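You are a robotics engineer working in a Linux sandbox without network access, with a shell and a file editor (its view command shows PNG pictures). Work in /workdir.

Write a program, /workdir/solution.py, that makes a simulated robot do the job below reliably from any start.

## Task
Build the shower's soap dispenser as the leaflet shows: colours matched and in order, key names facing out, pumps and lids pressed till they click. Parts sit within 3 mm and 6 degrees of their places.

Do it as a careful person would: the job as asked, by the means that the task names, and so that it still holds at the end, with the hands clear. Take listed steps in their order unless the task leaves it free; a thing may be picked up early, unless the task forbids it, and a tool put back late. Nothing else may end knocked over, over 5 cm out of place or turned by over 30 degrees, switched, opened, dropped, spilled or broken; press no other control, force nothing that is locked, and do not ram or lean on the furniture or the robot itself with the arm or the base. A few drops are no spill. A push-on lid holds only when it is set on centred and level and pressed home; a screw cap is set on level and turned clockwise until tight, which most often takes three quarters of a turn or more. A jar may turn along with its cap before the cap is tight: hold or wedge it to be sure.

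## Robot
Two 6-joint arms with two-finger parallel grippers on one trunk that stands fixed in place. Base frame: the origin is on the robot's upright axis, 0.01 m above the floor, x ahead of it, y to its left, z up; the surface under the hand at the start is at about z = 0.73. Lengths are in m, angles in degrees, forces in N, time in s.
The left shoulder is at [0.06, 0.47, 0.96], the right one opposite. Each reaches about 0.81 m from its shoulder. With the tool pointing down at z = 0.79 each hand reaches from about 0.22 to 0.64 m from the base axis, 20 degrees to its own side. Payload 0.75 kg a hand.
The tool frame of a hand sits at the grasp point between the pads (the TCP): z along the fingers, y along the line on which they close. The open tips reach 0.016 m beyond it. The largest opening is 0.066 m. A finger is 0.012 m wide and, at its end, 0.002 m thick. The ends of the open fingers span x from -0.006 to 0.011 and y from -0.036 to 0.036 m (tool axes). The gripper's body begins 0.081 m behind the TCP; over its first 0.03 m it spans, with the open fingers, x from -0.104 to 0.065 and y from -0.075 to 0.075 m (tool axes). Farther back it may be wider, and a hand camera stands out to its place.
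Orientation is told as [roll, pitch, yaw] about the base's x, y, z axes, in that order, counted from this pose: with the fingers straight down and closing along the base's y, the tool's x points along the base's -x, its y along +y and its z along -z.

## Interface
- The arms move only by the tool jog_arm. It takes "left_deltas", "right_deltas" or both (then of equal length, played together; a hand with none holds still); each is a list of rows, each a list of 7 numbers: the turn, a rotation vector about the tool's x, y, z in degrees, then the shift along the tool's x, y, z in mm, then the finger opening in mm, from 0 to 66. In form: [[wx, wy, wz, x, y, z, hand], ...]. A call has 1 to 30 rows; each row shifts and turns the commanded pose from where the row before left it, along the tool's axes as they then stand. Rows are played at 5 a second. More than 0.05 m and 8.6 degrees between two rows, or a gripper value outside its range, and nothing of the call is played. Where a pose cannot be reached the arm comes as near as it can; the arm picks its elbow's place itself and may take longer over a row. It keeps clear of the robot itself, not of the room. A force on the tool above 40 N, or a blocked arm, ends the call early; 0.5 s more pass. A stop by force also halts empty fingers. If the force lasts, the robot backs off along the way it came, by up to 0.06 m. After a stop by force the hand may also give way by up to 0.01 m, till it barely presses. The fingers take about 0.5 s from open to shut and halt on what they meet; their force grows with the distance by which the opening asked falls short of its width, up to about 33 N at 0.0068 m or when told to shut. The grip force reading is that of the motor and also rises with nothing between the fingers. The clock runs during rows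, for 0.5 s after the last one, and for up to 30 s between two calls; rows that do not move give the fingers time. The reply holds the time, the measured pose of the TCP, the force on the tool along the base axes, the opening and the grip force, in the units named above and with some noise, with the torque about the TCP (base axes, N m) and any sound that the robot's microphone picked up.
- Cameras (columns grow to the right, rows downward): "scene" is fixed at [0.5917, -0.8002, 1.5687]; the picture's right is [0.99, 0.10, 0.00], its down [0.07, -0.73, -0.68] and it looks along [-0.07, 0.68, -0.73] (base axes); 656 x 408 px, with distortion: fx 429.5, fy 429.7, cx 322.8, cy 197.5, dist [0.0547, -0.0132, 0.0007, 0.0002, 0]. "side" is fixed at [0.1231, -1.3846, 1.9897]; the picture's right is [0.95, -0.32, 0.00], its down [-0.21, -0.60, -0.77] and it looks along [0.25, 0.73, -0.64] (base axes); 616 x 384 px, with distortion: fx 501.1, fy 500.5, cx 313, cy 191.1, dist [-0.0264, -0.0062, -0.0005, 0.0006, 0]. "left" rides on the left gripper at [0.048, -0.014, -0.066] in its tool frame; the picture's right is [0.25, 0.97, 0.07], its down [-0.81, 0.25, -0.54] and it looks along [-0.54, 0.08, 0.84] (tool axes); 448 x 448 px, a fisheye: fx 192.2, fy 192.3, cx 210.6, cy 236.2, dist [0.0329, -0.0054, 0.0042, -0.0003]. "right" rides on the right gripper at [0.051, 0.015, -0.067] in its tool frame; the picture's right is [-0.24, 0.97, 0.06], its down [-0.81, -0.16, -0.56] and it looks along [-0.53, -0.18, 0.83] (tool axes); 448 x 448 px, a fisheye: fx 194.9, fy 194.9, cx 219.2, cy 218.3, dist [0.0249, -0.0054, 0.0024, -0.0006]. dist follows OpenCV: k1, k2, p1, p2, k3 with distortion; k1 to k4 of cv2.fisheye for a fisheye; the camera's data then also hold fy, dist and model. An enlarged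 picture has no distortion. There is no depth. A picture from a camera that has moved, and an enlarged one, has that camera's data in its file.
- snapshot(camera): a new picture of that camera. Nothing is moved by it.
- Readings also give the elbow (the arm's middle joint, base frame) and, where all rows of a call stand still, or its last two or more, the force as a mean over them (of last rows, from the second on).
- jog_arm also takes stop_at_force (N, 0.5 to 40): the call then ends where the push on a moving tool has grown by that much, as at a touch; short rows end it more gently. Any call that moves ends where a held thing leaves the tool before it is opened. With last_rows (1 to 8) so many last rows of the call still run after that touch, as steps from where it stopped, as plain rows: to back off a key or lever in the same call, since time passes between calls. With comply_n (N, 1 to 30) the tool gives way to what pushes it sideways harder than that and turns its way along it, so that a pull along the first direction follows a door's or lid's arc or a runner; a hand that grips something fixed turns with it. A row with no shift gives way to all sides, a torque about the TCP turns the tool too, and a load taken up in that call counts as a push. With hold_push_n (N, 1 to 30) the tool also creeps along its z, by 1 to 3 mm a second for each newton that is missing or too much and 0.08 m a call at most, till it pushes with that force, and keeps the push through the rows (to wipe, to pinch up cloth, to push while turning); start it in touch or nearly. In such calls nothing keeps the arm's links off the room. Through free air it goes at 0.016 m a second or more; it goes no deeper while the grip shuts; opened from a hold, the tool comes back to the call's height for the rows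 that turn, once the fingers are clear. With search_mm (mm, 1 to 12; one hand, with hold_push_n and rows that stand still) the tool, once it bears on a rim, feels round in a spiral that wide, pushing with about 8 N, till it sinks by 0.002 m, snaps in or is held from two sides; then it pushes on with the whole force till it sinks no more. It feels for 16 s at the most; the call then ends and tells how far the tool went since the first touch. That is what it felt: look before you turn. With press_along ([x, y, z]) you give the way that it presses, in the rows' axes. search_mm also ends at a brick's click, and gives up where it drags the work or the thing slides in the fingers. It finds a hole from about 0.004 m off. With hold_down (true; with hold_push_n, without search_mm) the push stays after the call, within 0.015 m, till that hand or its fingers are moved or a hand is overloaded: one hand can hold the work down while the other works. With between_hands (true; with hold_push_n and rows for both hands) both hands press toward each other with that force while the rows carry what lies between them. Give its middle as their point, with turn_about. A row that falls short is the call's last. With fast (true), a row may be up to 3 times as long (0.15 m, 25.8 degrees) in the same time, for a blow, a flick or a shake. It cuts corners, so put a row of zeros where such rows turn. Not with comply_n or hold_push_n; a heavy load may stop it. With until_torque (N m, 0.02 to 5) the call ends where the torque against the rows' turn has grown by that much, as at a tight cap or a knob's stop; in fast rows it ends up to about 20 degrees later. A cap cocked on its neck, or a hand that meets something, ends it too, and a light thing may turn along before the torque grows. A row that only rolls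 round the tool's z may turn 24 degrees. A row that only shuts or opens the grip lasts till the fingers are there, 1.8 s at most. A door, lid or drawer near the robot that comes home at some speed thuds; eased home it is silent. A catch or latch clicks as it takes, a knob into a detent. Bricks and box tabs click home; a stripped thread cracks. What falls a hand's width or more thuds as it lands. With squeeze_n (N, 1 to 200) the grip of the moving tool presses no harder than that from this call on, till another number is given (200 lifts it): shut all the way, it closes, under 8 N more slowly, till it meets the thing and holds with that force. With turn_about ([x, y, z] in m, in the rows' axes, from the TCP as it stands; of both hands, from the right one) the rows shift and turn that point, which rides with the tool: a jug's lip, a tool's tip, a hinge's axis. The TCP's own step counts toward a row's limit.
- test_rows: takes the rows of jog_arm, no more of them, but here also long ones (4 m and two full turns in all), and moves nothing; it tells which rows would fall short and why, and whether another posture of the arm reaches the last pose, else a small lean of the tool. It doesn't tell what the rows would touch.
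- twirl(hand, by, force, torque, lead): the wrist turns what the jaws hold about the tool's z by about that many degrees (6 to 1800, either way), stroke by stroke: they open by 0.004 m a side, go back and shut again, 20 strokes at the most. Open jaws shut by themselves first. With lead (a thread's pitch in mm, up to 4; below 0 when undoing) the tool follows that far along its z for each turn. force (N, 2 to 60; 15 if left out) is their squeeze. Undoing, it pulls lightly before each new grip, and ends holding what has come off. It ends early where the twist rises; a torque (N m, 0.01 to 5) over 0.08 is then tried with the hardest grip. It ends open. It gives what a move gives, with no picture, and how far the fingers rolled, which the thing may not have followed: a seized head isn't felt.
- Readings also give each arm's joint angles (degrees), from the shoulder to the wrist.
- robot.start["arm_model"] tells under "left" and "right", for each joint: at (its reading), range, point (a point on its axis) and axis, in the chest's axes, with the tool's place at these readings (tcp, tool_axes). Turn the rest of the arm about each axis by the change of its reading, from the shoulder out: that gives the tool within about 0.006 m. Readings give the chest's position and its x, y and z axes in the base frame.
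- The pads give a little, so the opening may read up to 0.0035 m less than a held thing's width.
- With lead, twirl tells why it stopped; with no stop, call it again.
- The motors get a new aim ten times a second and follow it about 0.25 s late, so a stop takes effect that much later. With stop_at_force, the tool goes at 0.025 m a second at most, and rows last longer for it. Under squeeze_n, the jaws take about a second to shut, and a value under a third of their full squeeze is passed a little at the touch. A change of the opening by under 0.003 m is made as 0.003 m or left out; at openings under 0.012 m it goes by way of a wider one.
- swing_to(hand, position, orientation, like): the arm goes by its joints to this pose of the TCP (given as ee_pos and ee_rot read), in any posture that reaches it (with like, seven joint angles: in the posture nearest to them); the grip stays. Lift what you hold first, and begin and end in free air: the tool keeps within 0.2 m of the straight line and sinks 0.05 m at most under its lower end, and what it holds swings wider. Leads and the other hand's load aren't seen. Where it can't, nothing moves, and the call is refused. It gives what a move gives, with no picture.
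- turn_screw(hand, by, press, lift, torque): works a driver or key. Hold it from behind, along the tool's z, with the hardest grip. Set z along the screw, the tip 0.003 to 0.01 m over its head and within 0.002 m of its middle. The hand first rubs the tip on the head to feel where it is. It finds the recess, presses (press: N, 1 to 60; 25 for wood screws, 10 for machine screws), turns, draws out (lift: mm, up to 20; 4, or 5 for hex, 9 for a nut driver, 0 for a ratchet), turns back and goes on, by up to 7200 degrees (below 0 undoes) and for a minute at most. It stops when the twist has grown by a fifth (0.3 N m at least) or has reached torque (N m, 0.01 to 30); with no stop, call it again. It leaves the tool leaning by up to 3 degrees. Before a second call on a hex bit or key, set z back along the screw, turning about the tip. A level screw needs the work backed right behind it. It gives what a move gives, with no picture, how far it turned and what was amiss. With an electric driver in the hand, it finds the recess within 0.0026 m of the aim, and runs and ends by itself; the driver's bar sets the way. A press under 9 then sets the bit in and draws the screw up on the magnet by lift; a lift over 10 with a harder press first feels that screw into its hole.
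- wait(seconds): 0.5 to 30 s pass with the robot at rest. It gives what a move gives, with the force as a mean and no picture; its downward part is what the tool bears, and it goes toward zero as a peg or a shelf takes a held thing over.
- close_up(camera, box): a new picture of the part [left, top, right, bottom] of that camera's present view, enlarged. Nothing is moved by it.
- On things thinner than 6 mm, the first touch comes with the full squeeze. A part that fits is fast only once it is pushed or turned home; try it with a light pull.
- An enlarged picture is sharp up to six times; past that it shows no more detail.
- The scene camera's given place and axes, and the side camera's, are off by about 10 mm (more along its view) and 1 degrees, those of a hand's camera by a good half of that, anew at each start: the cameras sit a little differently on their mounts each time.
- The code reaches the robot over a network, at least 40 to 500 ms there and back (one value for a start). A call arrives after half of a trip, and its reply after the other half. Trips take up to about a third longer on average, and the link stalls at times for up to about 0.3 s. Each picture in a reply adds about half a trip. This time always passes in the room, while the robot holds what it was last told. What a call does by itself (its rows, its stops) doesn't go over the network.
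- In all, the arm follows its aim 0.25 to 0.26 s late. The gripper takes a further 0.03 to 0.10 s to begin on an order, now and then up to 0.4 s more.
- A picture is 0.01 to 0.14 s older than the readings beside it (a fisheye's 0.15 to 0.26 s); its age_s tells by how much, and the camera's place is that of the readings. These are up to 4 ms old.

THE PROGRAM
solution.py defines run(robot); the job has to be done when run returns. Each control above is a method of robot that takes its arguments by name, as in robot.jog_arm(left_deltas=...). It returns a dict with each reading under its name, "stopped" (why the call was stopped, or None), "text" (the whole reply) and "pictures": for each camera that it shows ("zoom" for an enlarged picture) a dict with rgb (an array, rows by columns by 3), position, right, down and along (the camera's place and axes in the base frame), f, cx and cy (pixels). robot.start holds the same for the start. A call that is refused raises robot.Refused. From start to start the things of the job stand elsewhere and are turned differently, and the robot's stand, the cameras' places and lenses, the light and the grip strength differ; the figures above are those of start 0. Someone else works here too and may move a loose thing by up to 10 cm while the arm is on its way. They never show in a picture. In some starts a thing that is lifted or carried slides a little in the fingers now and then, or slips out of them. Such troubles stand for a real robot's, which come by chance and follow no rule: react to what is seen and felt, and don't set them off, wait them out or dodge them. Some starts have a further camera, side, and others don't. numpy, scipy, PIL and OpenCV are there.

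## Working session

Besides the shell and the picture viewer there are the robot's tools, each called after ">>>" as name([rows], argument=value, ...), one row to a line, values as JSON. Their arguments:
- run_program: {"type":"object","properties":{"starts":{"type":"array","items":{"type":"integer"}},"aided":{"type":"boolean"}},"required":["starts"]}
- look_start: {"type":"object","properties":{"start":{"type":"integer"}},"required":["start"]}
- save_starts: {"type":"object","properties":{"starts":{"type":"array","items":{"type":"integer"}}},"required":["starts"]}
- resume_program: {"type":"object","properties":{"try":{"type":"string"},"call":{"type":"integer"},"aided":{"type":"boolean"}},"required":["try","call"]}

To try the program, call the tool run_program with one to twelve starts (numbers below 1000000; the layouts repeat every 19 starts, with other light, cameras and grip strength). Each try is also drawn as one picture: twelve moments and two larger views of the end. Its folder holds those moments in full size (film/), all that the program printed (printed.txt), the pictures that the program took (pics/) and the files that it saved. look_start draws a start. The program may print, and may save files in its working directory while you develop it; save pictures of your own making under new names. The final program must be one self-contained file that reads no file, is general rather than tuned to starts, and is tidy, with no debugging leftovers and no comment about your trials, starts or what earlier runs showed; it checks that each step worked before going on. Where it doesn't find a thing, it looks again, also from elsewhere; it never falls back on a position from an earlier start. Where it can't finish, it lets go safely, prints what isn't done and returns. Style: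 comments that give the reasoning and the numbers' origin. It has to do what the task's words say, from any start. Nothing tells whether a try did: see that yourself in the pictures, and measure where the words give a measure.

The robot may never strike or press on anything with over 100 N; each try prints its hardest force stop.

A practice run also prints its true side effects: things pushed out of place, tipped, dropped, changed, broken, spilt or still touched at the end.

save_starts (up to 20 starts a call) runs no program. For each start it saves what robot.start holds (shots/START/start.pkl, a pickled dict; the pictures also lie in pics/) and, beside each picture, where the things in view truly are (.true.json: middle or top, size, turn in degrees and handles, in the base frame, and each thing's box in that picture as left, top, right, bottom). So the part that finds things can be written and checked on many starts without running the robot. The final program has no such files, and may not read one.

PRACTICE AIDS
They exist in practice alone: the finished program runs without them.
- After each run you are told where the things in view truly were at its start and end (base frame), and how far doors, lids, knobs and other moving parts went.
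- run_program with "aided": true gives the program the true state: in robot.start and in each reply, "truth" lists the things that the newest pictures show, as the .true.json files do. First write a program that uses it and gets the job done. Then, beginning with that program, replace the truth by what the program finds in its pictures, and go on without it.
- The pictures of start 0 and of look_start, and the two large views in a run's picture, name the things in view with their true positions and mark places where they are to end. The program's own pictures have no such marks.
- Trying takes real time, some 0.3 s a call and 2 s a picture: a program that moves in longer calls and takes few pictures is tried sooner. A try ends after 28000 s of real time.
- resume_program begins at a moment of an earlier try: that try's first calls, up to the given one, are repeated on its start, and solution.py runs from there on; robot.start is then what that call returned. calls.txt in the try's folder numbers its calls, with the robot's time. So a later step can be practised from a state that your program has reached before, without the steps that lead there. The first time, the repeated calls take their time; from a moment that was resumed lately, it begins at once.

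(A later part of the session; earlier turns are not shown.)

```bash
cd /workdir && cat src/k_hand.py
```

```text
# ---------------------------------------------------------------- picking up and setting down

def relocate(room, part, views):
    """Fit a loose part anew near where it was; returns how well it fits."""
    turns = spin(EZ, np.arange(-2 * part.turnable, 2 * part.turnable + 1) * 6 * DEG)
    poses = shift(part.middle) @ turns @ shift(-part.middle) @ part.pose
    part.believe(sweep(views, part.shape, poses, lattice(12 * MM, MM), MM, room.but(part))[0][1],
                 (0.5, 0.5, 5 * part.turnable), 4)
    sightings = room.sightings(views, [part])
    fit(sightings, [part.place], (12, 6, 3, 0))
    show("loose", views, sightings)  #DEV
    return quality(sightings)


def lose(room, part, words):
    """Give up the belief about a part, so that it is searched for."""
    if part.holder:
        release(part.holder)
    room.parts.remove(part)
    room.lost.append(part)
    raise Trouble(f"the {part} {words}")


def check_neighbours(room, arm, place):
    """See that the loose parts round a place have not been moved, since the hand has to pass between them."""
    near = [part for part in room.loose if not part.holder and norm(part.middle - place) < 0.2]
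    view = near and room.take(arm.side)
    for part in near:
        if Sighting(view, part, room.things).detail.sum() > 20 and agreement(room, part, [view]) < 0.35:
            views = close_ups(room, part, 0.015)
            if views and relocate(room, part, views) < 0.45:
                lose(room, part, "is not where it was")


def come_down(room, arm, tool):
    """Bring the hand to hover over a pose, with a look at the table before it comes down among the parts."""
    hover = arm.solve(lifted(tool, HOVER))
    room.park(room.other(arm))
    room.travel(arm, room.raised(arm, hover))
    if arm.tool[2, 3] > tool[2, 3] + HOVER + 8 * MM:
        check_neighbours(room, arm, tool[:3, 3])
        room.travel(arm, hover)


def close_in(arm, tool):
    for height, within in ((HOVER, 2 * MM), (15 * MM, 1.5 * MM), (0, MM)):
        arm.reach(lifted(tool, height), within, TIP)


def pick(room, part, move):
    arm = move.arm
    arm.opening = min(move.width + SPARE, WIDEST)
    come_down(room, arm, part.pose @ move.grasp)
    before = part.pose  #DEV
    match = relocate(room, part, [room.take(arm.side, part.hull(0.012))])
    print(part, "found", fmt(difference(before, part.pose)), round(match, 2))  #DEV
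    if match < 0.55:
        lose(room, part, "is not where it was")
    tool = part.pose @ move.grasp
    close_in(arm, tool)
    miss = difference(arm.tool, tool)[3:]
    arm.grip(0)
    print("grip", (miss / MM).round(1), fmt(difference(arm.tool, tool)), round((arm.width - move.width) / MM, 1))  #DEV
    if abs(arm.width + PADS - move.width) > (0.6 * move.width if move.flaw else 3 * MM):
        let_go(arm, move.width)
        raise Trouble(f"the fingers shut to {arm.width / MM:.0f} mm, which does not fit the {part}")
    # Shutting, the fingers centre the part between them.
    arm.held, part.holder, part.flaw, part.seated = part, arm, move.flaw, False
    part.believe(shift(miss * [1, 0, 1]) @ inverse(move.grasp), *IN_HAND, about=shift(TIP))
    arm.lift()
    if move.flaw:
        find_in_hand(room, part, [room.take(arm.side, part.hull(0.015))] + close_ups(room, part, 0.02, 1, arm.side))


IN_HAND = (2.5, 5, 2.5), 2      # degrees and mm by which a part may sit otherwise between the fingers than planned


def best_fit(room, part, views, poses, offsets, step):
    """Try a part where it is thought to be and in these poses, shifted; returns the best match and its pose."""
    found, fitted = sweep(views, part.shape, poses, offsets, step, room.but(part)), []
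    for pose in [part.pose] + [pose for _, pose in found[:6]]:
        copy = Thing(part.shape, pose, 6, 3)
        sightings = [Sighting(view, copy, room.but(part)) for view in views]
        fit(sightings, [copy.place], (12, 6, 3, 0))
        fitted.append((quality(sightings), copy.pose))
    print("best fit", part, np.round([entry[0] for entry in fitted], 2), fmt(difference(part.pose, max(fitted, key=lambda entry: entry[0])[1])))  #DEV
    show("best", views, [Sighting(view, Thing(part.shape, max(fitted, key=lambda entry: entry[0])[1]), room.but(part)) for view in views])  #DEV
    return max(fitted, key=lambda entry: entry[0])


def find_in_hand(room, part, views):
    """Search for how a part sits between the fingers, where it may have slid, swung or been twisted straight."""
    tool = part.holder.tool
    turns = [turn(vector * DEG) for vector in room.random.normal(0, 12 if part.flaw else (4, 12, 4), (100, 3))]
    poses = tool @ np.array([frame(matrix, TIP / 2) for matrix in turns]) @ shift(-TIP / 2) @ inverse(tool) @ part.pose
    match, pose = best_fit(room, part, views, poses, lattice(0.012, 1.5 * MM, tool[:3, 0], tool[:3, 2]), 1.5 * MM)
    part.believe(inverse(tool) @ pose, *IN_HAND, about=shift(TIP))
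    return match


def release(arm):
    """Think of the held part as standing where it is now."""
    part, pose = arm.held, arm.held.pose
    part.holder = arm.held = None
    part.believe(pose)


def let_go(arm, width):
    """Open the fingers from round a width and lift the hand clear."""
    if arm.held:
        release(arm)
    arm.grip(width + SPARE)
    arm.lift()


def carry_over(room, part, goal):
    """Bring the held part to above a pose; returns that pose, turned as the part will be set down."""
    arm = part.holder
    tool = Planner(room, part).stances(arm, goal)[1][-1]
    come_down(room, arm, tool)
    return tool @ arm.load[1]


def lower(arm, tool, end, newtons):
    """Lower the hand to a height over a pose, in steps so short that it pushes with about that force at most.

    Returns the height at which it came to rest.
    """
    give = (jacobian(arm.joints)[5] ** 2 / STIFFNESS).sum()     # m per N
    step = max(newtons * give, 2.5 * MM)                        # shorter steps get lost in the joints' friction
    while True:
        before = (arm.tool - tool)[2, 3]
        arm.line(rise(max(before - step, end)) @ tool, 2 * MM, free=False)
        now = (arm.tool - tool)[2, 3]
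        print("  lower", fmt(difference(tool @ (arm.load or [0, np.eye(4)])[1], arm.tool @ (arm.load or [0, np.eye(4)])[1])), arm.force)  #DEV
        if now < end + MM or before - now < 0.3 * step:
            return now


def set_down(room, part, goal):
    arm, goal = part.holder, carry_over(room, part, goal)
    find_in_hand(room, part, [room.take(arm.side, part.hull(0.012))])
    tool = goal @ inverse(arm.load[1])
    arm.reach(rise(5 * MM) @ tool, 2 * MM)
    lower(arm, tool, -6 * MM, 4)
    let_go(arm, arm.width + PADS)
    if relocate(room, part, [room.take(arm.side, part.hull(0.012))]) < 0.55:
        lose(room, part, "did not stay where it was set down")


# ---------------------------------------------------------------- seating a part

def watch(room, part, seat):
    """Bring the free hand's camera to where it sees the part enter its seat, from another side than the other's."""
    arm = part.holder
    with supposing(part, rise(part.kind.entry * MM) @ seat):
        points = part.hull(0.0)[::30]
    joints = arm.solve(rise(part.kind.entry * MM) @ seat @ inverse(arm.load[1]))
    own = unit((arm.tool_at(joints) @ arm.mount.pose)[:3, 3] - seat[:3, 3])
    room.look_from_best(room.other(arm), points, (0.2, 0.38), lambda rays: norm(np.cross(rays, own)) * norm(rays[:, :2]),
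                        arm.balls(joints, arm.width))


def look(room, arms, part, seat):
    """Fit a part near its seat, and both arms' drift, to new pictures that show it with the dispenser."""
    for arm in arms:
        arm.forget_drift(arm.drift.pose)
    points = np.vstack([part.hull(0.012), Thing(part.shape, seat).hull(0.025)])
    views = [room.take(arm.side, points) for arm in arms]
    sightings = room.sightings(views, [part])
    around = room.sightings(views, [room.base] + [other for other in room.parts if other.seated and other is not part])
    fit(sightings + around, unknowns(sightings + around), (10, 5, 2.5, 0))
    print("look", fmt(difference(aligned(part, seat), part.pose)), "moved", fmt(part.place.offset), [round(float(quality([s])), 2) for s in sightings], round(quality(around), 2))  #DEV
    show("look", views, sightings + around)  #DEV
    return views, quality(sightings)


def aligned(part, seat):
    """The seat, turned about its upright to the nearest pose that is as good for this part."""
    now, step = inverse(seat) @ part.pose, part.kind.repeats * DEG
    yaw = np.arctan2(now[1, 0] - now[0, 1], now[0, 0] + now[1, 1])
    return seat @ spin(EZ, yaw if part.kind.round else round(yaw / step) * step)


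def mouth(room, part, seat):
    """The seat, shifted to the mouth of the tank that takes the part, since a tank has some play."""
    for tank in room.parts:
        if tank.seated and tank.kind.name == part.kind.on == "tank" and norm((tank.pose - seat)[:2, 3]) < 0.01:
            top = carry(tank.pose, tank.shape.bounds[1] * EZ)
            seat = shift((top - seat[:3, 3]) * [1, 1, 0]) @ seat
    return aligned(part, seat)


def insert(room, part, seat):
    """Steer the held part into its seat by sight; where it lands on the rim, lift it and try again."""
    arm, kind = part.holder, part.kind

    def steer(over, within):
        views, match = look(room, room.arms.values(), part, seat)
        if match < 0.7 and find_in_hand(room, part, views) < 0.5:
            raise Trouble(f"the {part} does not show clearly between the fingers")
        arm.reach(rise(over * MM) @ mouth(room, part, seat) @ inverse(arm.load[1]), within * MM, arm.load[1][:3, 3])

    steer(kind.clear + 4, 1.5)
    for attempt in range(15):
        if attempt % 3 == 0:
            steer(kind.clear + 4 if attempt == 0 else kind.entry + 3, 1.5)
        tool = mouth(room, part, seat) @ inverse(arm.load[1])
        arm.reach(rise((kind.entry + 1.5) * MM) @ tool, 0.5 * MM, arm.load[1][:3, 3])
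        print("  over", fmt(difference(tool @ arm.load[1], part.pose)))  #DEV
        if lower(arm, tool, (kind.entry - 6) * MM, 4 + attempt / 3) < (kind.entry - 4) * MM:
            if lower(arm, tool, -2 * MM, 9) < 3.5 * MM:
                return
        arm.line(rise((kind.entry + 3) * MM) @ tool, 3 * MM, free=False)
    raise Trouble(f"the {part} does not go into its seat")


def press_home(room, part):
    """Press a part straight down with the fingertips, ever harder, until it clicks; returns whether it did."""
    planner, choices = Planner(room, part, holds=[part.kind.press]), []
    for arm in room.arms.values():
        costs, tools = planner.stances(arm, part.pose)
        costs += 10 * (1 + tools[:, 2, 2]) + 3 * norm(arm.tool[:3, 3] - part.middle)
        choices.append((costs.min(), arm, tools[costs.argmin()]))
    cost, arm, tool = min(choices, key=lambda choice: choice[0])
    if cost > HOPELESS:
        raise Trouble(f"no hand can reach the {part} to press it")
    arm.opening = planner.widths[0] + SPARE
    come_down(room, arm, tool)
    look(room, [arm], part, part.pose)
    close_in(arm, tool)
    arm.grip(0)
    arm.heard = ""
    lower(arm, tool, -0.01, 4)
    # Push fits take up to about 25 N. The joints are springs, so an aim beyond the contact sets the force.
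    for newtons in range(10, 44, 4):
        height = (arm.tool - tool)[2, 3]
        if "snap" in arm.heard or arm.force[2] > 32 or height < -0.011:
            break
        aim = arm.aim_for(arm.solve(rise(height) @ tool)) - newtons * jacobian(arm.joints, TIP)[5] / STIFFNESS
        arm.command([*np.linspace(arm.aim, aim, 3)[1:], aim, aim])
        print("  press", newtons, arm.force, ((carry(arm.tool, TIP) - carry(tool, TIP)) / MM).round(1), arm.heard)  #DEV
    arm.command(np.linspace(arm.aim, arm.aim_for(arm.joints), 5)[1:])
    let_go(arm, arm.width + PADS)
    return "snap" in arm.heard


def check_seat(room, part, seat, highest):
    """See that a part sits in its seat, at most so high above it, and a key with its name to the front."""
    part.believe(part.pose, (2, 2, 2 * part.turnable), 1.5)
    views, match = look(room, room.arms.values(), part, seat)
    part.believe(part.pose)
    if match < 0.55:
        lose(room, part, "does not show in its seat")
    if part.kind.name == "key" and name_side(room, part, views) < -0.25:
        part.believe(part.pose @ spin(EZ, np.pi))
    error = difference(aligned(part, seat), part.pose)
    print("sits", part, fmt(error))  #DEV
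    if norm(error[:3]) > 5 * DEG or norm(error[3:5]) > 2.7 * MM or error[5] > highest:
        raise Trouble(f"the {part} sits {norm(error[3:]) / MM:.1f} mm and {norm(error[:3]) / DEG:.0f} degrees off")


def seat_part(room, part, seat):
    arm = part.holder
    watch(room, part, carry_over(room, part, seat))
    insert(room, part, seat)
    let_go(arm, arm.width + PADS)
    check_seat(room, part, seat, (3.5 if part.kind.press else 2) * MM)
    if part.kind.press:
        # Before its click a part stands over a millimetre higher.
        if not press_home(room, part):
            check_seat(room, part, seat, 0.4 * MM)
        part.believe(mouth(room, part, seat))
    part.believe(part.pose, *(((0.5, 0.5, 0), (0.5, 0.5, 0)) if part.kind.name == "tank" else ()))
    part.seated = True
```

```bash
cd /workdir && cat src/f_arm.py
```

```text
# ---------------------------------------------------------------- moving an arm

FINGERS_DOWN = np.diag([-1.0, 1, -1])
STIFFNESS = np.array([43, 265, 227, 78, 37, 10.4])      # N m per radian that a joint is held off its aim
HOVER = 45 * MM                                         # the hand comes down and leaves straight over this height


def play(joints):
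    """How far each joint's aim lies from the joint against sag, and how much farther against friction.

    Both were measured by moving the joints to and fro; they grow with the weight (N m) that they bear.
    """
    elbow = 3.75 * np.sin(joints[1] + joints[2])
    shoulder = elbow + 5.9 * np.sin(joints[1])
    sag = np.array([0, -0.2 - 0.145 * shoulder, -0.2 * elbow, 0, 0.13, 0])
    friction = np.array([0.27, 0.25 + 0.07 * shoulder, 0.5, 0.17, 0.16, 0.2])
    return sag * DEG, friction * DEG


def lifted(tools, heights):
    """The tool raised by these heights; where the fingers lean, they first slide off the part along its faces."""
    closing = tools[..., :3, 1]
    aside = -closing * [1, 1, 0] * closing[..., 2:]
    return shift(np.multiply.outer(heights, EZ + 0 * aside) + np.multiply.outer(np.minimum(heights, 0.015), aside)) @ tools


class Arm:
    """One arm with its camera. Joints and poses are the true ones: the readings with their errors taken out."""

    def __init__(self, robot, side):
        self.robot, self.side, self.heard = robot, side, ""
        self.mirror = np.array([-1, 1, 1, -1, 1, -1] if side == "left" else [1] * 6)
        self.shoulder = shift(np.add(robot.start["arm_model"][side]["point"][1], robot.start["chest position"]).round(3))
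        self.read(robot.start)
        # The readings' errors stay the same through a start: the arm's stand, the joints' zeros and the
        # camera's mount. What these leave unexplained at one place is the drift.
        self.stand = Unknown(self.shoulder, 1, 4)
        self.zeros = [Unknown(np.eye(4), axis * 3, 0) for axis in AXES]
        told = inverse(self.shoulder @ link_poses(self.reading)[-1]) @ View(robot.start["pictures"][side]).pose
        self.mount = Unknown(told, 0.5, 4)
        self.forget_drift()
        self.aim = self.reading         # the joints that were last commanded
        self.leaning = np.zeros(6)      # the way that each joint last moved
        self.trim = np.zeros(6)         # what play() was last seen to miss
        self.opening, self.held = WIDEST, None

    def forget_drift(self, likely=np.eye(4)):
        self.drift = Unknown(likely, 0.15, 0.7)

    def read(self, reply):
        """Take in a reply. Joints read to 0.1 degrees only, so the finer tool position refines them."""
        def value(name):
            return np.array(reply[f"{self.side}_{name}"], float)
        joints = np.delete(value("joint angles"), 2) * self.mirror * DEG + CRANK
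        tool = self.shoulder @ link_poses(joints)[-1]
        axes = Rotation.from_euler("xyz", value("ee_rot") * DEG).as_matrix() @ FINGERS_DOWN
        error = np.r_[turn_vector(axes @ tool[:3, :3].T), value("ee_pos") - tool[:3, 3], np.zeros(6)]
        noise = np.array([0.04 * DEG] * 3 + [0.1 * MM] * 3 + [0.04 * DEG] * 6)
        slopes = np.vstack([jacobian(joints), np.eye(6)])
        self.reading = joints + np.linalg.lstsq(slopes / noise[:, None], error / noise, rcond=None)[0]
        self.width, self.force, self.text = float(value("grip_width")), value("wrist_force"), reply["text"]
        self.heard += "".join(line for line in self.text.splitlines() if line.startswith("heard"))
        [print("TEXT", line) for line in self.text.splitlines() if line and not line.startswith(("left", "right", "chest", "clock", "stops so far"))]  #DEV

    @property
    def offsets(self):
        return np.array([zero.offset[:3] @ axis for zero, axis in zip(self.zeros, AXES)])

    @property
    def joints(self):
        return self.reading + self.offsets

    @property
    def chain(self):
        links = zip(map(spin, AXES, self.reading), self.zeros, rise(LINKS))
        return [self.stand, *itertools.chain(*links), self.drift]

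    @property
    def tool(self):
        return self.tool_at(self.joints)

    def tool_at(self, joints):
        return self.stand.pose @ link_poses(joints)[-1] @ self.drift.pose

    def solve(self, tools):
        return joints_for(inverse(self.stand.pose) @ tools @ inverse(self.drift.pose))

    def margin(self, joints):
        """Degrees left to the joints' ends, where a straight elbow or wrist (they steer badly) counts as an end."""
        low, high = np.array([[-110, -60, 12, -170, 10, -170], [110, 80.7, 150, 170, 123, 170]])
        readings = (joints - self.offsets) / DEG
        return np.minimum(readings - low, high - readings).min(-1)

    def balls(self, joints, opening, load=None, camera=True):
        """The arm as balls in the room; load is a shape with its pose in the tool frame."""
        finger = FINGER + [0, opening / 2, 0, 0]
        hand = [finger, finger * [1, -1, 1, 1], HAND]
        if camera:      # a 16 mm cube behind the lens, on a stalk from the rail
            body = np.r_[carry(self.mount.pose, -9 * MM * EZ), 16 * MM]
            hand.append(np.linspace(body, [30 * MM, body[1], -90 * MM, 10 * MM], 3))
        if load:
            hand.append(carry_balls(load[1], fill(*load[0].bounds)))
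        poses = self.stand.pose @ link_poses(joints)
        parts = zip(poses[[5, 2, 1]], (np.vstack(hand), LIMB, LIMB))
        return np.concatenate([carry_balls(pose, balls) for pose, balls in parts], axis=-2)

    @property
    def load(self):
        return self.held and (self.held.shape, product(self.held.chain[-2:]))

    def command(self, aims, **options):
        """Play one row for each of these aims."""
        while True:
            poses = link_poses(np.array([self.aim, *aims]))[-1]
            steps = difference(poses[:-1], poses[1:]) / np.repeat([DEG, MM], 3)
            long = np.flatnonzero((norm(steps[:, :3]) > 8.4) | (norm(steps[:, 3:]) > 49))     # the limits of a row
            if not len(long):
                break
            aims = np.insert(aims, long, (np.array([self.aim, *aims])[long] + np.array(aims)[long]) / 2, axis=0)
        rows = np.c_[steps, np.full(len(steps), self.opening / MM)].round(4).tolist()
        for first in range(0, len(rows), 30):
            reply = self.robot.jog_arm(**{f"{self.side}_deltas": rows[first:first + 30]}, **options)
            self.read(reply)
            self.aim = aims[:first + 30][-1]
            if reply["stopped"] or "out of reach" in self.text:
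                self.aim = self.reading + play(self.reading)[0]
                self.fix_aim()
                raise Trouble(f"the {self.side} arm was stopped: {reply['stopped'] or 'out of reach'}")

    def fix_aim(self):
        """Rows count from the commanded pose, which no reading tells; a swing on the spot sets it."""
        aim = self.reading + play(self.reading)[0]
        tool = self.shoulder @ link_poses(aim)[-1]
        angles = Rotation.from_matrix(tool[:3, :3] @ FINGERS_DOWN).as_euler("xyz") / DEG
        like = np.insert((aim - CRANK) * self.mirror / DEG, 2, 0)
        with contextlib.suppress(self.robot.Refused):
            self.read(self.robot.swing_to(hand=self.side, position=tool[:3, 3].tolist(), orientation=angles.tolist(),
                                          like=like.tolist()))
            self.aim, self.leaning, self.trim = aim, np.zeros(6), np.zeros(6)

    def aim_for(self, joints):
        sag, friction = play(joints)
        return joints - self.offsets + sag + self.leaning * friction + self.trim

    def follow(self, path, free=True):
        """Move through these joints, a row each, with each joint led by its friction.

        In free air, what the arm then misses its goal by is made up for in the next move.
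        """
        aims, last = [], self.joints
        for joints in path:
            moving = abs(joints - last) > 0.02 * DEG
            self.leaning = np.where(moving, np.sign(joints - last), self.leaning)
            if not aims:
                aims.append(self.aim_for(last))
            aims.append(self.aim_for(joints))
            last = np.where(moving, joints, last)
        self.command(aims + aims[-1:])      # the still row lets the fisheye's late picture catch up
        if free:
            self.trim = (self.trim + 0.4 * (path[-1] - self.joints)).clip(-1.5 * DEG, 1.5 * DEG)

    def line(self, tool, step=8 * MM, free=True):
        """Move the tool straight to a pose nearby, by step a row."""
        start = self.tool
        way = difference(start, tool)
        count = int(max(norm(way[3:]) / step, norm(way[:3]) / (3 * DEG))) + 1
        shares = np.arange(1, count + 1) / count
        path = self.solve(np.array([start @ frame(turn(way[:3] * share), way[3:] * share) for share in shares]))
        if self.margin(path).min() < -5 or abs(np.diff([self.joints, *path], axis=0)).max() > 20 * DEG:
            raise Trouble(f"the {self.side} arm cannot go straight on from here")
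        self.follow(path, free)

    def reach(self, tool, within, point=np.zeros(3)):
        """Move straight to a pose and correct till a point of the tool is that near it, or twice that in height.

        The robot follows a commanded turn only to about 0.3 degrees, so that much of it is left alone.
        """
        if norm(difference(self.tool, tool) / np.repeat([3 * DEG, 6 * MM], 3)) > 1:
            self.line(tool)
        for _ in range(6):
            now = self.tool
            miss, twist = carry(tool, point) - carry(now, point), turn_vector(tool @ inverse(now))
            if norm(miss * [1, 1, 0.5]) < within and norm(twist) < 0.8 * DEG:
                return
            twist *= max(0.0, 1 - 0.3 * DEG / (norm(twist) + 1e-9))
            self.follow([self.solve(frame(turn(twist), carry(tool, point)) @ shift(-carry(now, point)) @ now)])

    def lift(self):
        """Raise the hand clear of where it has gripped or set down, as far as the arm reaches."""
        path = self.solve(lifted(self.tool, np.linspace(0, HOVER, 7)))
        self.follow(path[:1 + np.cumprod(self.margin(path[1:]) > -5).sum()])

    def grip(self, opening):
        """Move the fingers, with the joints' aims slack so that the jolt does not set them sliding."""
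        self.leaning, self.trim = np.zeros(6), np.zeros(6)
        self.opening = float(np.clip(opening, 0, WIDEST))
        self.command([self.aim_for(self.joints)] * 5)
```

```bash
cd /workdir && cat src/j_plan.py src/l_job.py
```

```text
# ---------------------------------------------------------------- choosing grips and stopovers

SPARE = 10 * MM         # the fingers open this much wider than the part
# Costs: of one more pick and place, of a grasp that is worth avoiding, and of what cannot be done.
TRIP, AWKWARD, HOPELESS = 2, 3, 30


@dataclasses.dataclass
class Move:
    """One pick and place."""
    arm: Arm
    grasp: np.ndarray   # the tool's pose in the part's frame
    width: float
    flaw: float         # above zero for a makeshift grasp
    goal: np.ndarray    # the part's pose afterwards


def seat_of(room, kind, station):
    """The pose in which a part belongs at a station: -1 is the left one, 1 the right one."""
    return room.base.pose @ shift(np.array([station * PITCH, *kind.seat]) * room.scale * MM)


def open_stations(room, kind):
    return [station for station in ([0] if kind.name == "bar" else [-1, 0, 1])
            if not any(part.seated and part.kind is kind and norm((part.pose - seat_of(room, kind, station))[:3, 3]) < 0.01
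                       for part in room.parts)]


@contextlib.contextmanager
def supposing(part, pose):
    """Think of a part as lying elsewhere."""
    kept = part.holder, part.place, part.rest
    part.holder = None
    part.believe(pose)
    yield
    part.holder, part.place, part.rest = kept


def grasps_of(kind, holds, scale):
    """Tool poses in a part's frame, from all round each hold's axis, and the widths that they grip."""
    grasps, widths = [], []
    for height, width, axis, bite in holds:
        approach = EX if axis[2] else -EZ
        for sign in (1,) if kind.round and not axis[2] else (1, -1):
            upright = frame(np.column_stack([np.cross(sign * axis, approach), sign * axis, approach]))
            tilts = spin(EY, np.arange(0, 1 if axis[2] else 360, 10) * DEG)
            grasps.extend(rise(height * scale * MM) @ upright @ tilts @ shift(bite * MM * EZ - TIP))
            widths += [width * scale * MM] * len(tilts)
    return np.array(grasps), np.array(widths)


class Planner:
    """Rates the ways to grip one part and to bring it somewhere."""

    def __init__(self, room, part, ignore=(), holds=None):
        self.room, self.part, self.ignore, self.arms = room, part, [part, *ignore], list(room.arms.values())
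        self.turns = spin(EZ, np.arange(0, 360, part.kind.repeats) * DEG)
        self.grasps, self.widths = grasps_of(part.kind, holds or part.kind.holds, room.scale)
        self.flaws = np.zeros(len(self.grasps))
        if part.holder:     # the grip as it really is comes last
            self.add([inverse(part.holder.load[1])], part.holder.width + PADS, part.flaw)

    def add(self, grasps, widths, flaws):
        self.grasps, self.widths = np.concatenate([self.grasps, grasps]), np.r_[self.widths, widths]
        self.flaws = np.r_[self.flaws, flaws]

    def rate(self, arm, tools, widths, rough=False):
        """The cost of gripping in each of these tool poses. A rough one leaves out what the hand would meet."""
        room, costs = self.room, np.full(len(tools), np.inf)
        # The fingers have to close nearly level to come down on both sides of the part.
        able = (abs(tools[:, 2, 1]) < 0.43) & (tools[:, 2, 2] < 3 * (tools[:, 2, 3] - room.table) - 0.2)
        joints = arm.solve(lifted(tools[able], [0, HOVER / 2, HOVER]))
        margin = arm.margin(joints).min(0)
        # Best are joints far from their ends, a wrist that is little twisted and a hand that points down.
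        awkward = (1 - margin / 25).clip(0) ** 2 + 0.1 * norm(joints[0][:, [3, 5]]) ** 2 + 1 + tools[able, 2, 2]
        costs[able] = np.where(margin > 0, awkward + 3 * abs(tools[able, 2, 1]), np.inf)
        for width in () if rough else set(widths[able][margin > 0]):
            balls = np.hstack(arm.balls(joints[:, (margin > 0) & (widths[able] == width)], min(width + SPARE, WIDEST)))
            # The fingertips are steered by sight; the bulky rest of the hand is known less well.
            fine = balls[0, :, 3] < 5 * MM
            tips, rest = (room.clearance(balls[:, chosen], self.ignore, 0.012) for chosen in (fine, ~fine))
            tight = 2 * (1 - tips / (4 * MM)).clip(0) ** 2 + 3 * (1 - rest / (12 * MM)) ** 2
            costs[np.isfinite(costs) & (widths == width)] += tight + HOPELESS * (np.minimum(tips, rest + MM) < 0)
        return costs

    def stances(self, arm, pose, rough=False):
        """For each grasp of the part at a pose, the cost of the best way to stand the arm, and that tool pose."""
        tools = pose @ self.turns @ self.grasps[:, None]
        costs = self.rate(arm, tools.reshape(-1, 4, 4), self.widths.repeat(len(self.turns)), rough)
        best = np.arange(len(tools)), costs.reshape(len(tools), -1).argmin(1)
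        return costs.reshape(len(tools), -1)[best].clip(0, HOPELESS), tools[best]

    def costs(self, pose, rough=False):
        """The cost of each grasp at a pose, for one arm and then for the other."""
        return np.concatenate([self.stances(arm, pose, rough)[0] for arm in self.arms])

    def improvise(self, arm, height, width, axis, bite):
        """Add grasps of a hold that are askew, off its middle or with the very tips; they only serve for carrying."""
        part, random, size = self.part, self.room.random, np.ptp(self.part.shape.bounds, axis=0)
        tries = random.uniform(-1, 1, (20000, 5))
        for jitter in (0.08, 0.04, 0.02, 0):     # each round varies the best of the round before
            yaw, lean, tilt, slide, back = tries.T
            grips = spin(EZ, yaw * np.pi) @ spin(EX, lean * 25 * DEG) @ spin(EY, np.pi + tilt * 80 * DEG)
            grips = rise(height * self.room.scale * MM) @ frame(part.pose[:3, :3].T) @ grips
            grips[:, size.argmax(), 3] += slide * (size.max() - np.median(size)) / 4
            grasps = grips @ rise((bite - abs(back) * (1.6 * bite - 4.5)) * MM) @ shift(-TIP)
            askew = np.arccos(abs(grips[:, :3, 1] @ carry(self.turns, axis).T).max(1).clip(0, 1)) / (20 * DEG)
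            flaws = np.where(askew < 2, 0.5 + askew ** 2 + slide ** 2 / 2 + back ** 2, np.inf)
            # Askew, the part needs more room between the pads, which are about 15 mm wide there.
            widths = (width * self.room.scale + 5 * np.round(askew)) * MM
            able = np.flatnonzero(flaws + self.rate(arm, part.pose @ grasps, widths, rough=True) < HOPELESS)[:250]
            costs = flaws[able] + self.rate(arm, part.pose @ grasps[able], widths[able])
            best = able[costs.argsort()]
            tries = random.normal(tries[best[:15]], jitter * np.array([0.6, 2, 1, 3, 3]), (100, len(best[:15]), 5))
            tries = tries.reshape(-1, 5).clip(-1, 1)
        best = best[:sum(costs < HOPELESS):10][:3]
        self.add(grasps[best], widths[best], flaws[best])

    def picks(self):
        """The cost of each grasp of the part where it is now."""
        if self.part.holder:
            costs = np.full((2, len(self.grasps)), float(HOPELESS))
            costs[self.arms.index(self.part.holder), -1] = 0
            return costs.ravel()
        costs = self.costs(self.part.pose)
        if costs.min() > AWKWARD:
            for arm, hold in itertools.product(self.arms, self.part.kind.holds):
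                self.improvise(arm, *hold)
            costs = self.costs(self.part.pose)
        return costs + np.tile(self.flaws, 2)

    def stopovers(self, count):
        """Poses in which the part could be set down on free spots of the table, and how cramped each is."""
        room, part = self.room, self.part
        usual = min(abs(part.pose[2, 2] - np.cos(np.array([0, part.kind.tumbles[0]]) * DEG))) < 0.2
        rests = resting_poses(part.kind, part.shape, [0, part.kind.tumbles[0]] if usual else part.kind.tumbles, 360)
        x, y, yaw = room.random.uniform((-0.5, -0.17, 0), (0.5, 0.17, 2 * np.pi), (10 * count, 3)).T
        poses = shift(np.c_[x, y, 0 * x]) @ spin(EZ, yaw) @ rests[room.random.integers(len(rests), size=len(x))]
        poses = room.base.pose @ poses[carry(poses, part.shape.bounds)[..., 1].min(1) > -0.18]      # off the edge
        reaches = cdist(poses[:, :2, 3], [arm.shoulder[:2, 3] for arm in self.arms])
        free = room.clearance(carry_balls(poses, fill(*part.shape.bounds)), [part], 0.07, table=False)
        # Half of them as near to both arms as can be, for handing a part across.
        able = np.flatnonzero((free > 0.015) & (reaches.min(1) < 0.65))
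        chosen = np.r_[able[:count // 2], able[reaches[able].max(1).argsort()[:count // 2]]]
        return poses[chosen], 1.5 * (1 - free[chosen] / 0.07) ** 2

    def plan(self, goal, aside=False):
        """The first move of the easiest way to a pose, by stopovers if need be or asked for; None if there is none."""
        part, poses, tolls, exact = self.part, [self.part.pose, goal], [0, 0], {0, 1}
        costs = [self.picks(), self.costs(goal) + HOPELESS * np.tile(self.flaws > 0, 2)]
        if aside or min(costs[0] + costs[1]) > min(costs[0]) + min(costs[1]) + TRIP:
            for pose, toll in zip(*self.stopovers(300 if part.turnable else 100)):
                x, y, _ = carry(inverse(self.room.base.pose), pose[:3, 3])
                if not (aside and (abs(x) < 0.25 and y > 0 or norm(pose[:3, 3] - part.middle) < 0.1)):
                    poses, tolls, costs = poses + [pose], tolls + [toll], costs + [self.costs(pose, rough=True)]
        count = len(self.grasps)
        costs = np.array(costs)
        links = np.array([(row + costs).min(1) for row in costs])
        if aside:
            links[1, 0] = HOPELESS
        while True:
            totals, after = dijkstra(links + tolls + TRIP, indices=1, return_predecessors=True)
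            if totals[0] > HOPELESS:
                return None
            way = [after[0]]
            while way[-1] != 1:
                way.append(after[way[-1]])
            if exact.issuperset(way):
                side, grip = divmod((costs[0] + costs[way[0]]).argmin(), count)
                print("plan", part, round(totals[0], 1), "moves", len(way), self.arms[side].side, "grip", grip, costs[[0, way[0]], side * count + grip].round(1))  #DEV
                grasp = inverse(part.pose) @ self.stances(self.arms[side], part.pose)[1][grip]
                return Move(self.arms[side], grasp, self.widths[grip], self.flaws[grip], poses[way[0]])
            for node in set(way) - exact:
                costs[node] = self.costs(poses[node])
                links[node] = links[:, node] = (costs[node] + costs).min(1)
                exact.add(node)


def effort(room, part, ignore=()):
    """The cost of the easiest plain grasp of a part where it lies."""
    return Planner(room, part, ignore).costs(part.pose).min()


def next_pair(room, kind, stations):
    """The part and the station to do next: of the easiest way to share out the parts, the hardest piece."""
    parts = [part for part in room.loose if part.kind is kind]
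    planner = Planner(room, parts[0], parts)
    picks = [planner.costs(part.pose) for part in parts]
    seats = {station: planner.costs(seat_of(room, kind, station)) for station in stations}

    def costs(order):
        return [min(min(pick + seats[station]), min(pick) + min(seats[station]) + TRIP)
                + 1000 * (part.colour in SOAPS and part.colour != room.order[station + 1])
                for part, pick, station in zip(parts, picks, order)]

    order = min(itertools.permutations(stations), key=lambda order: sum(costs(order)))
    # A part that has stayed on the dispenser after a setback would be in the others' way.
    return max(zip(parts, order), key=lambda pair: (pair[0].hull(0.0)[:, 2].min() > room.table + 0.02, min(seats[pair[1]])))


def in_the_way(room, part, seat):
    """Loose parts to be moved first: those that hinder the grasp of this one, and those that it would shut in."""
    others = [other for other in room.loose if other is not part]
    with supposing(part, seat):
        shut_in = [other for other in others
                   if norm(other.middle - part.middle) < 0.3 and effort(room, other, others) > AWKWARD]
    for hard in [part, *shut_in]:
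        near = {other for other in room.loose if other is not hard and norm(other.middle - hard.middle) < 0.2}

        def cost(ignore):
            return Planner(room, hard, ignore).picks().min()

        plain = cost(())
        alone = cost(near) if plain > AWKWARD else plain
        if plain > alone + TRIP + 0.5:
            yield from [other for other in others if other in near and cost(near - {other}) > alone + 1]
        if hard is not part:
            yield hard


# ---------------------------------------------------------------- the job

def survey(room):
    """Find the base, calibrate on it, read the leaflet and find all parts."""
    room.park_both()
    room.base = find_base(room)
    sightings, views = calibrate(room)
    views += tour(room) + room.take_all()
    learn_casts(room, views)
    read_leaflet(room, views)
    TableMap(room, views).find_parts(thorough=False)
    search(room, views)
    adjust(room, sightings)
    # What is left to keep clear of: the walls that the table's left end and back stand against.
    room.fence = Thing(Shape().box((-800, -900, 0), (-680, 600, 900)).box((-900, 480, 0), (900, 600, 900)), room.base.pose)


def bring(room, part, seat, aside=False):
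    """Move a part to its seat, or one move nearer; aside, to a free spot from which it is easily fetched.

    Returns whether there was a way to do so.
    """
    move = Planner(room, part).plan(seat, aside)
    if move and not part.holder:
        pick(room, part, move)
        if move.flaw:
            move = Planner(room, part).plan(seat, aside)
    if move:
        (seat_part if move.goal is seat else set_down)(room, part, move.goal)
    elif part.holder:
        put_back(part.holder)
        lose(room, part, "could not be carried anywhere in that grip")
    return bool(move)


def put_aside(room, part):
    station = room.order.index(part.colour) - 1 if part.colour in SOAPS else 0
    bring(room, part, seat_of(room, part.kind, station), aside=True)


def put_back(arm):
    """Set the held part down on whatever is under it."""
    with contextlib.suppress(Trouble):
        lower(arm, arm.tool, -0.3, 4)
    let_go(arm, arm.width + PADS)


def free_hands(room):
    """After a setback: open the fingers, lift them clear and put down what they still hold."""
    for arm in room.arms.values():
        if arm.opening == 0:
            arm.read(room.robot.wait(seconds=1))
            if arm.held and arm.width < 4 * MM:
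                lose(room, arm.held, "has slipped out of the fingers")
            if arm.held:
                arm.lift()
                put_aside(room, arm.held)
            else:
                let_go(arm, arm.width + PADS)


def find_on_dispenser(room, part):
    """Look for a lost part in and on the seat that it was last seen over."""
    for seat in [seat_of(room, part.kind, station) for station in open_stations(room, part.kind)]:
        if norm((part.pose - seat)[:2, 3]) < 0.035:
            part.believe(aligned(part, seat))
            room.park_both()
            for arm in room.arms.values():
                own_side = unit(arm.shoulder[:3, 3] - seat[:3, 3] + 0.2 * EZ)
                room.look_from_best(arm, part.hull(0.01)[::30], (0.2, 0.38), lambda rays: rays @ own_side)
            views = [room.take(side, part.hull(0.035)) for side in room.arms]
            turns = [frame(turn(vector * DEG), part.middle) for vector in room.random.normal(0, 12, (150, 3))]
            poses = rise(room.random.uniform(0, part.kind.clear + 8, 150) * MM) @ turns @ shift(-part.middle) @ part.pose
            match, pose = best_fit(room, part, views, poses, lattice(0.015, 2.5 * MM), 2.5 * MM)
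            if match > 0.62:
                part.believe(pose)
                room.parts.append(part)


def recover(room, kind):
    """Free the hands, and find again what has been lost or is needed now."""
    free_hands(room)
    if room.lost or not any(part.kind is kind for part in room.loose):
        views = []
        while room.lost:
            part = room.lost.pop()
            views.append(overlook(room, np.r_[part.middle[:2], room.table + 0.05]))
            find_on_dispenser(room, part)
        room.park_both()
        search(room, views)
    if not any(part.kind is kind for part in room.loose):
        raise Trouble(f"no further {kind.name} is to be seen")


def fit_next(room, kind):
    """Bring one more part of this kind into its seat."""
    part, station = next_pair(room, kind, open_stations(room, kind))
    seat = seat_of(room, kind, station)
    for other in in_the_way(room, part, seat):
        put_aside(room, other)
    for _ in range(6):
        if not bring(room, part, seat) or part.seated:
            break
    if not part.seated:
        raise Trouble(f"no way was found to bring the {part} to its seat")


def build(room):
    """Do the leaflet's steps in their order; give up after eight setbacks in a row."""
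    for kind in KINDS:
        setbacks = 0
        while open_stations(room, kind):
            keep(room, room.robot)  #DEV
            try:
                recover(room, kind)
                fit_next(room, kind)
                setbacks = 0
            except Trouble as trouble:
                print("! Setback:", trouble, room.robot.n)  #DEV
                setbacks += 1
                if setbacks == 8:
                    raise


def run(robot):
    room = Room(robot)
    try:
        survey(room)
        build(room)
        print("Done: the dispenser is built.")
    except (Trouble, robot.Refused) as trouble:
        left = [kind.name for kind in KINDS if not room.order or open_stations(room, kind)]
        print(f"Not done, since {trouble}. Steps left: {', '.join(left)}.")
    for step in (free_hands, free_hands, Room.park_both):
        with contextlib.suppress(Trouble, robot.Refused):
            step(room)
    keep(room, room.robot)  #DEV
```

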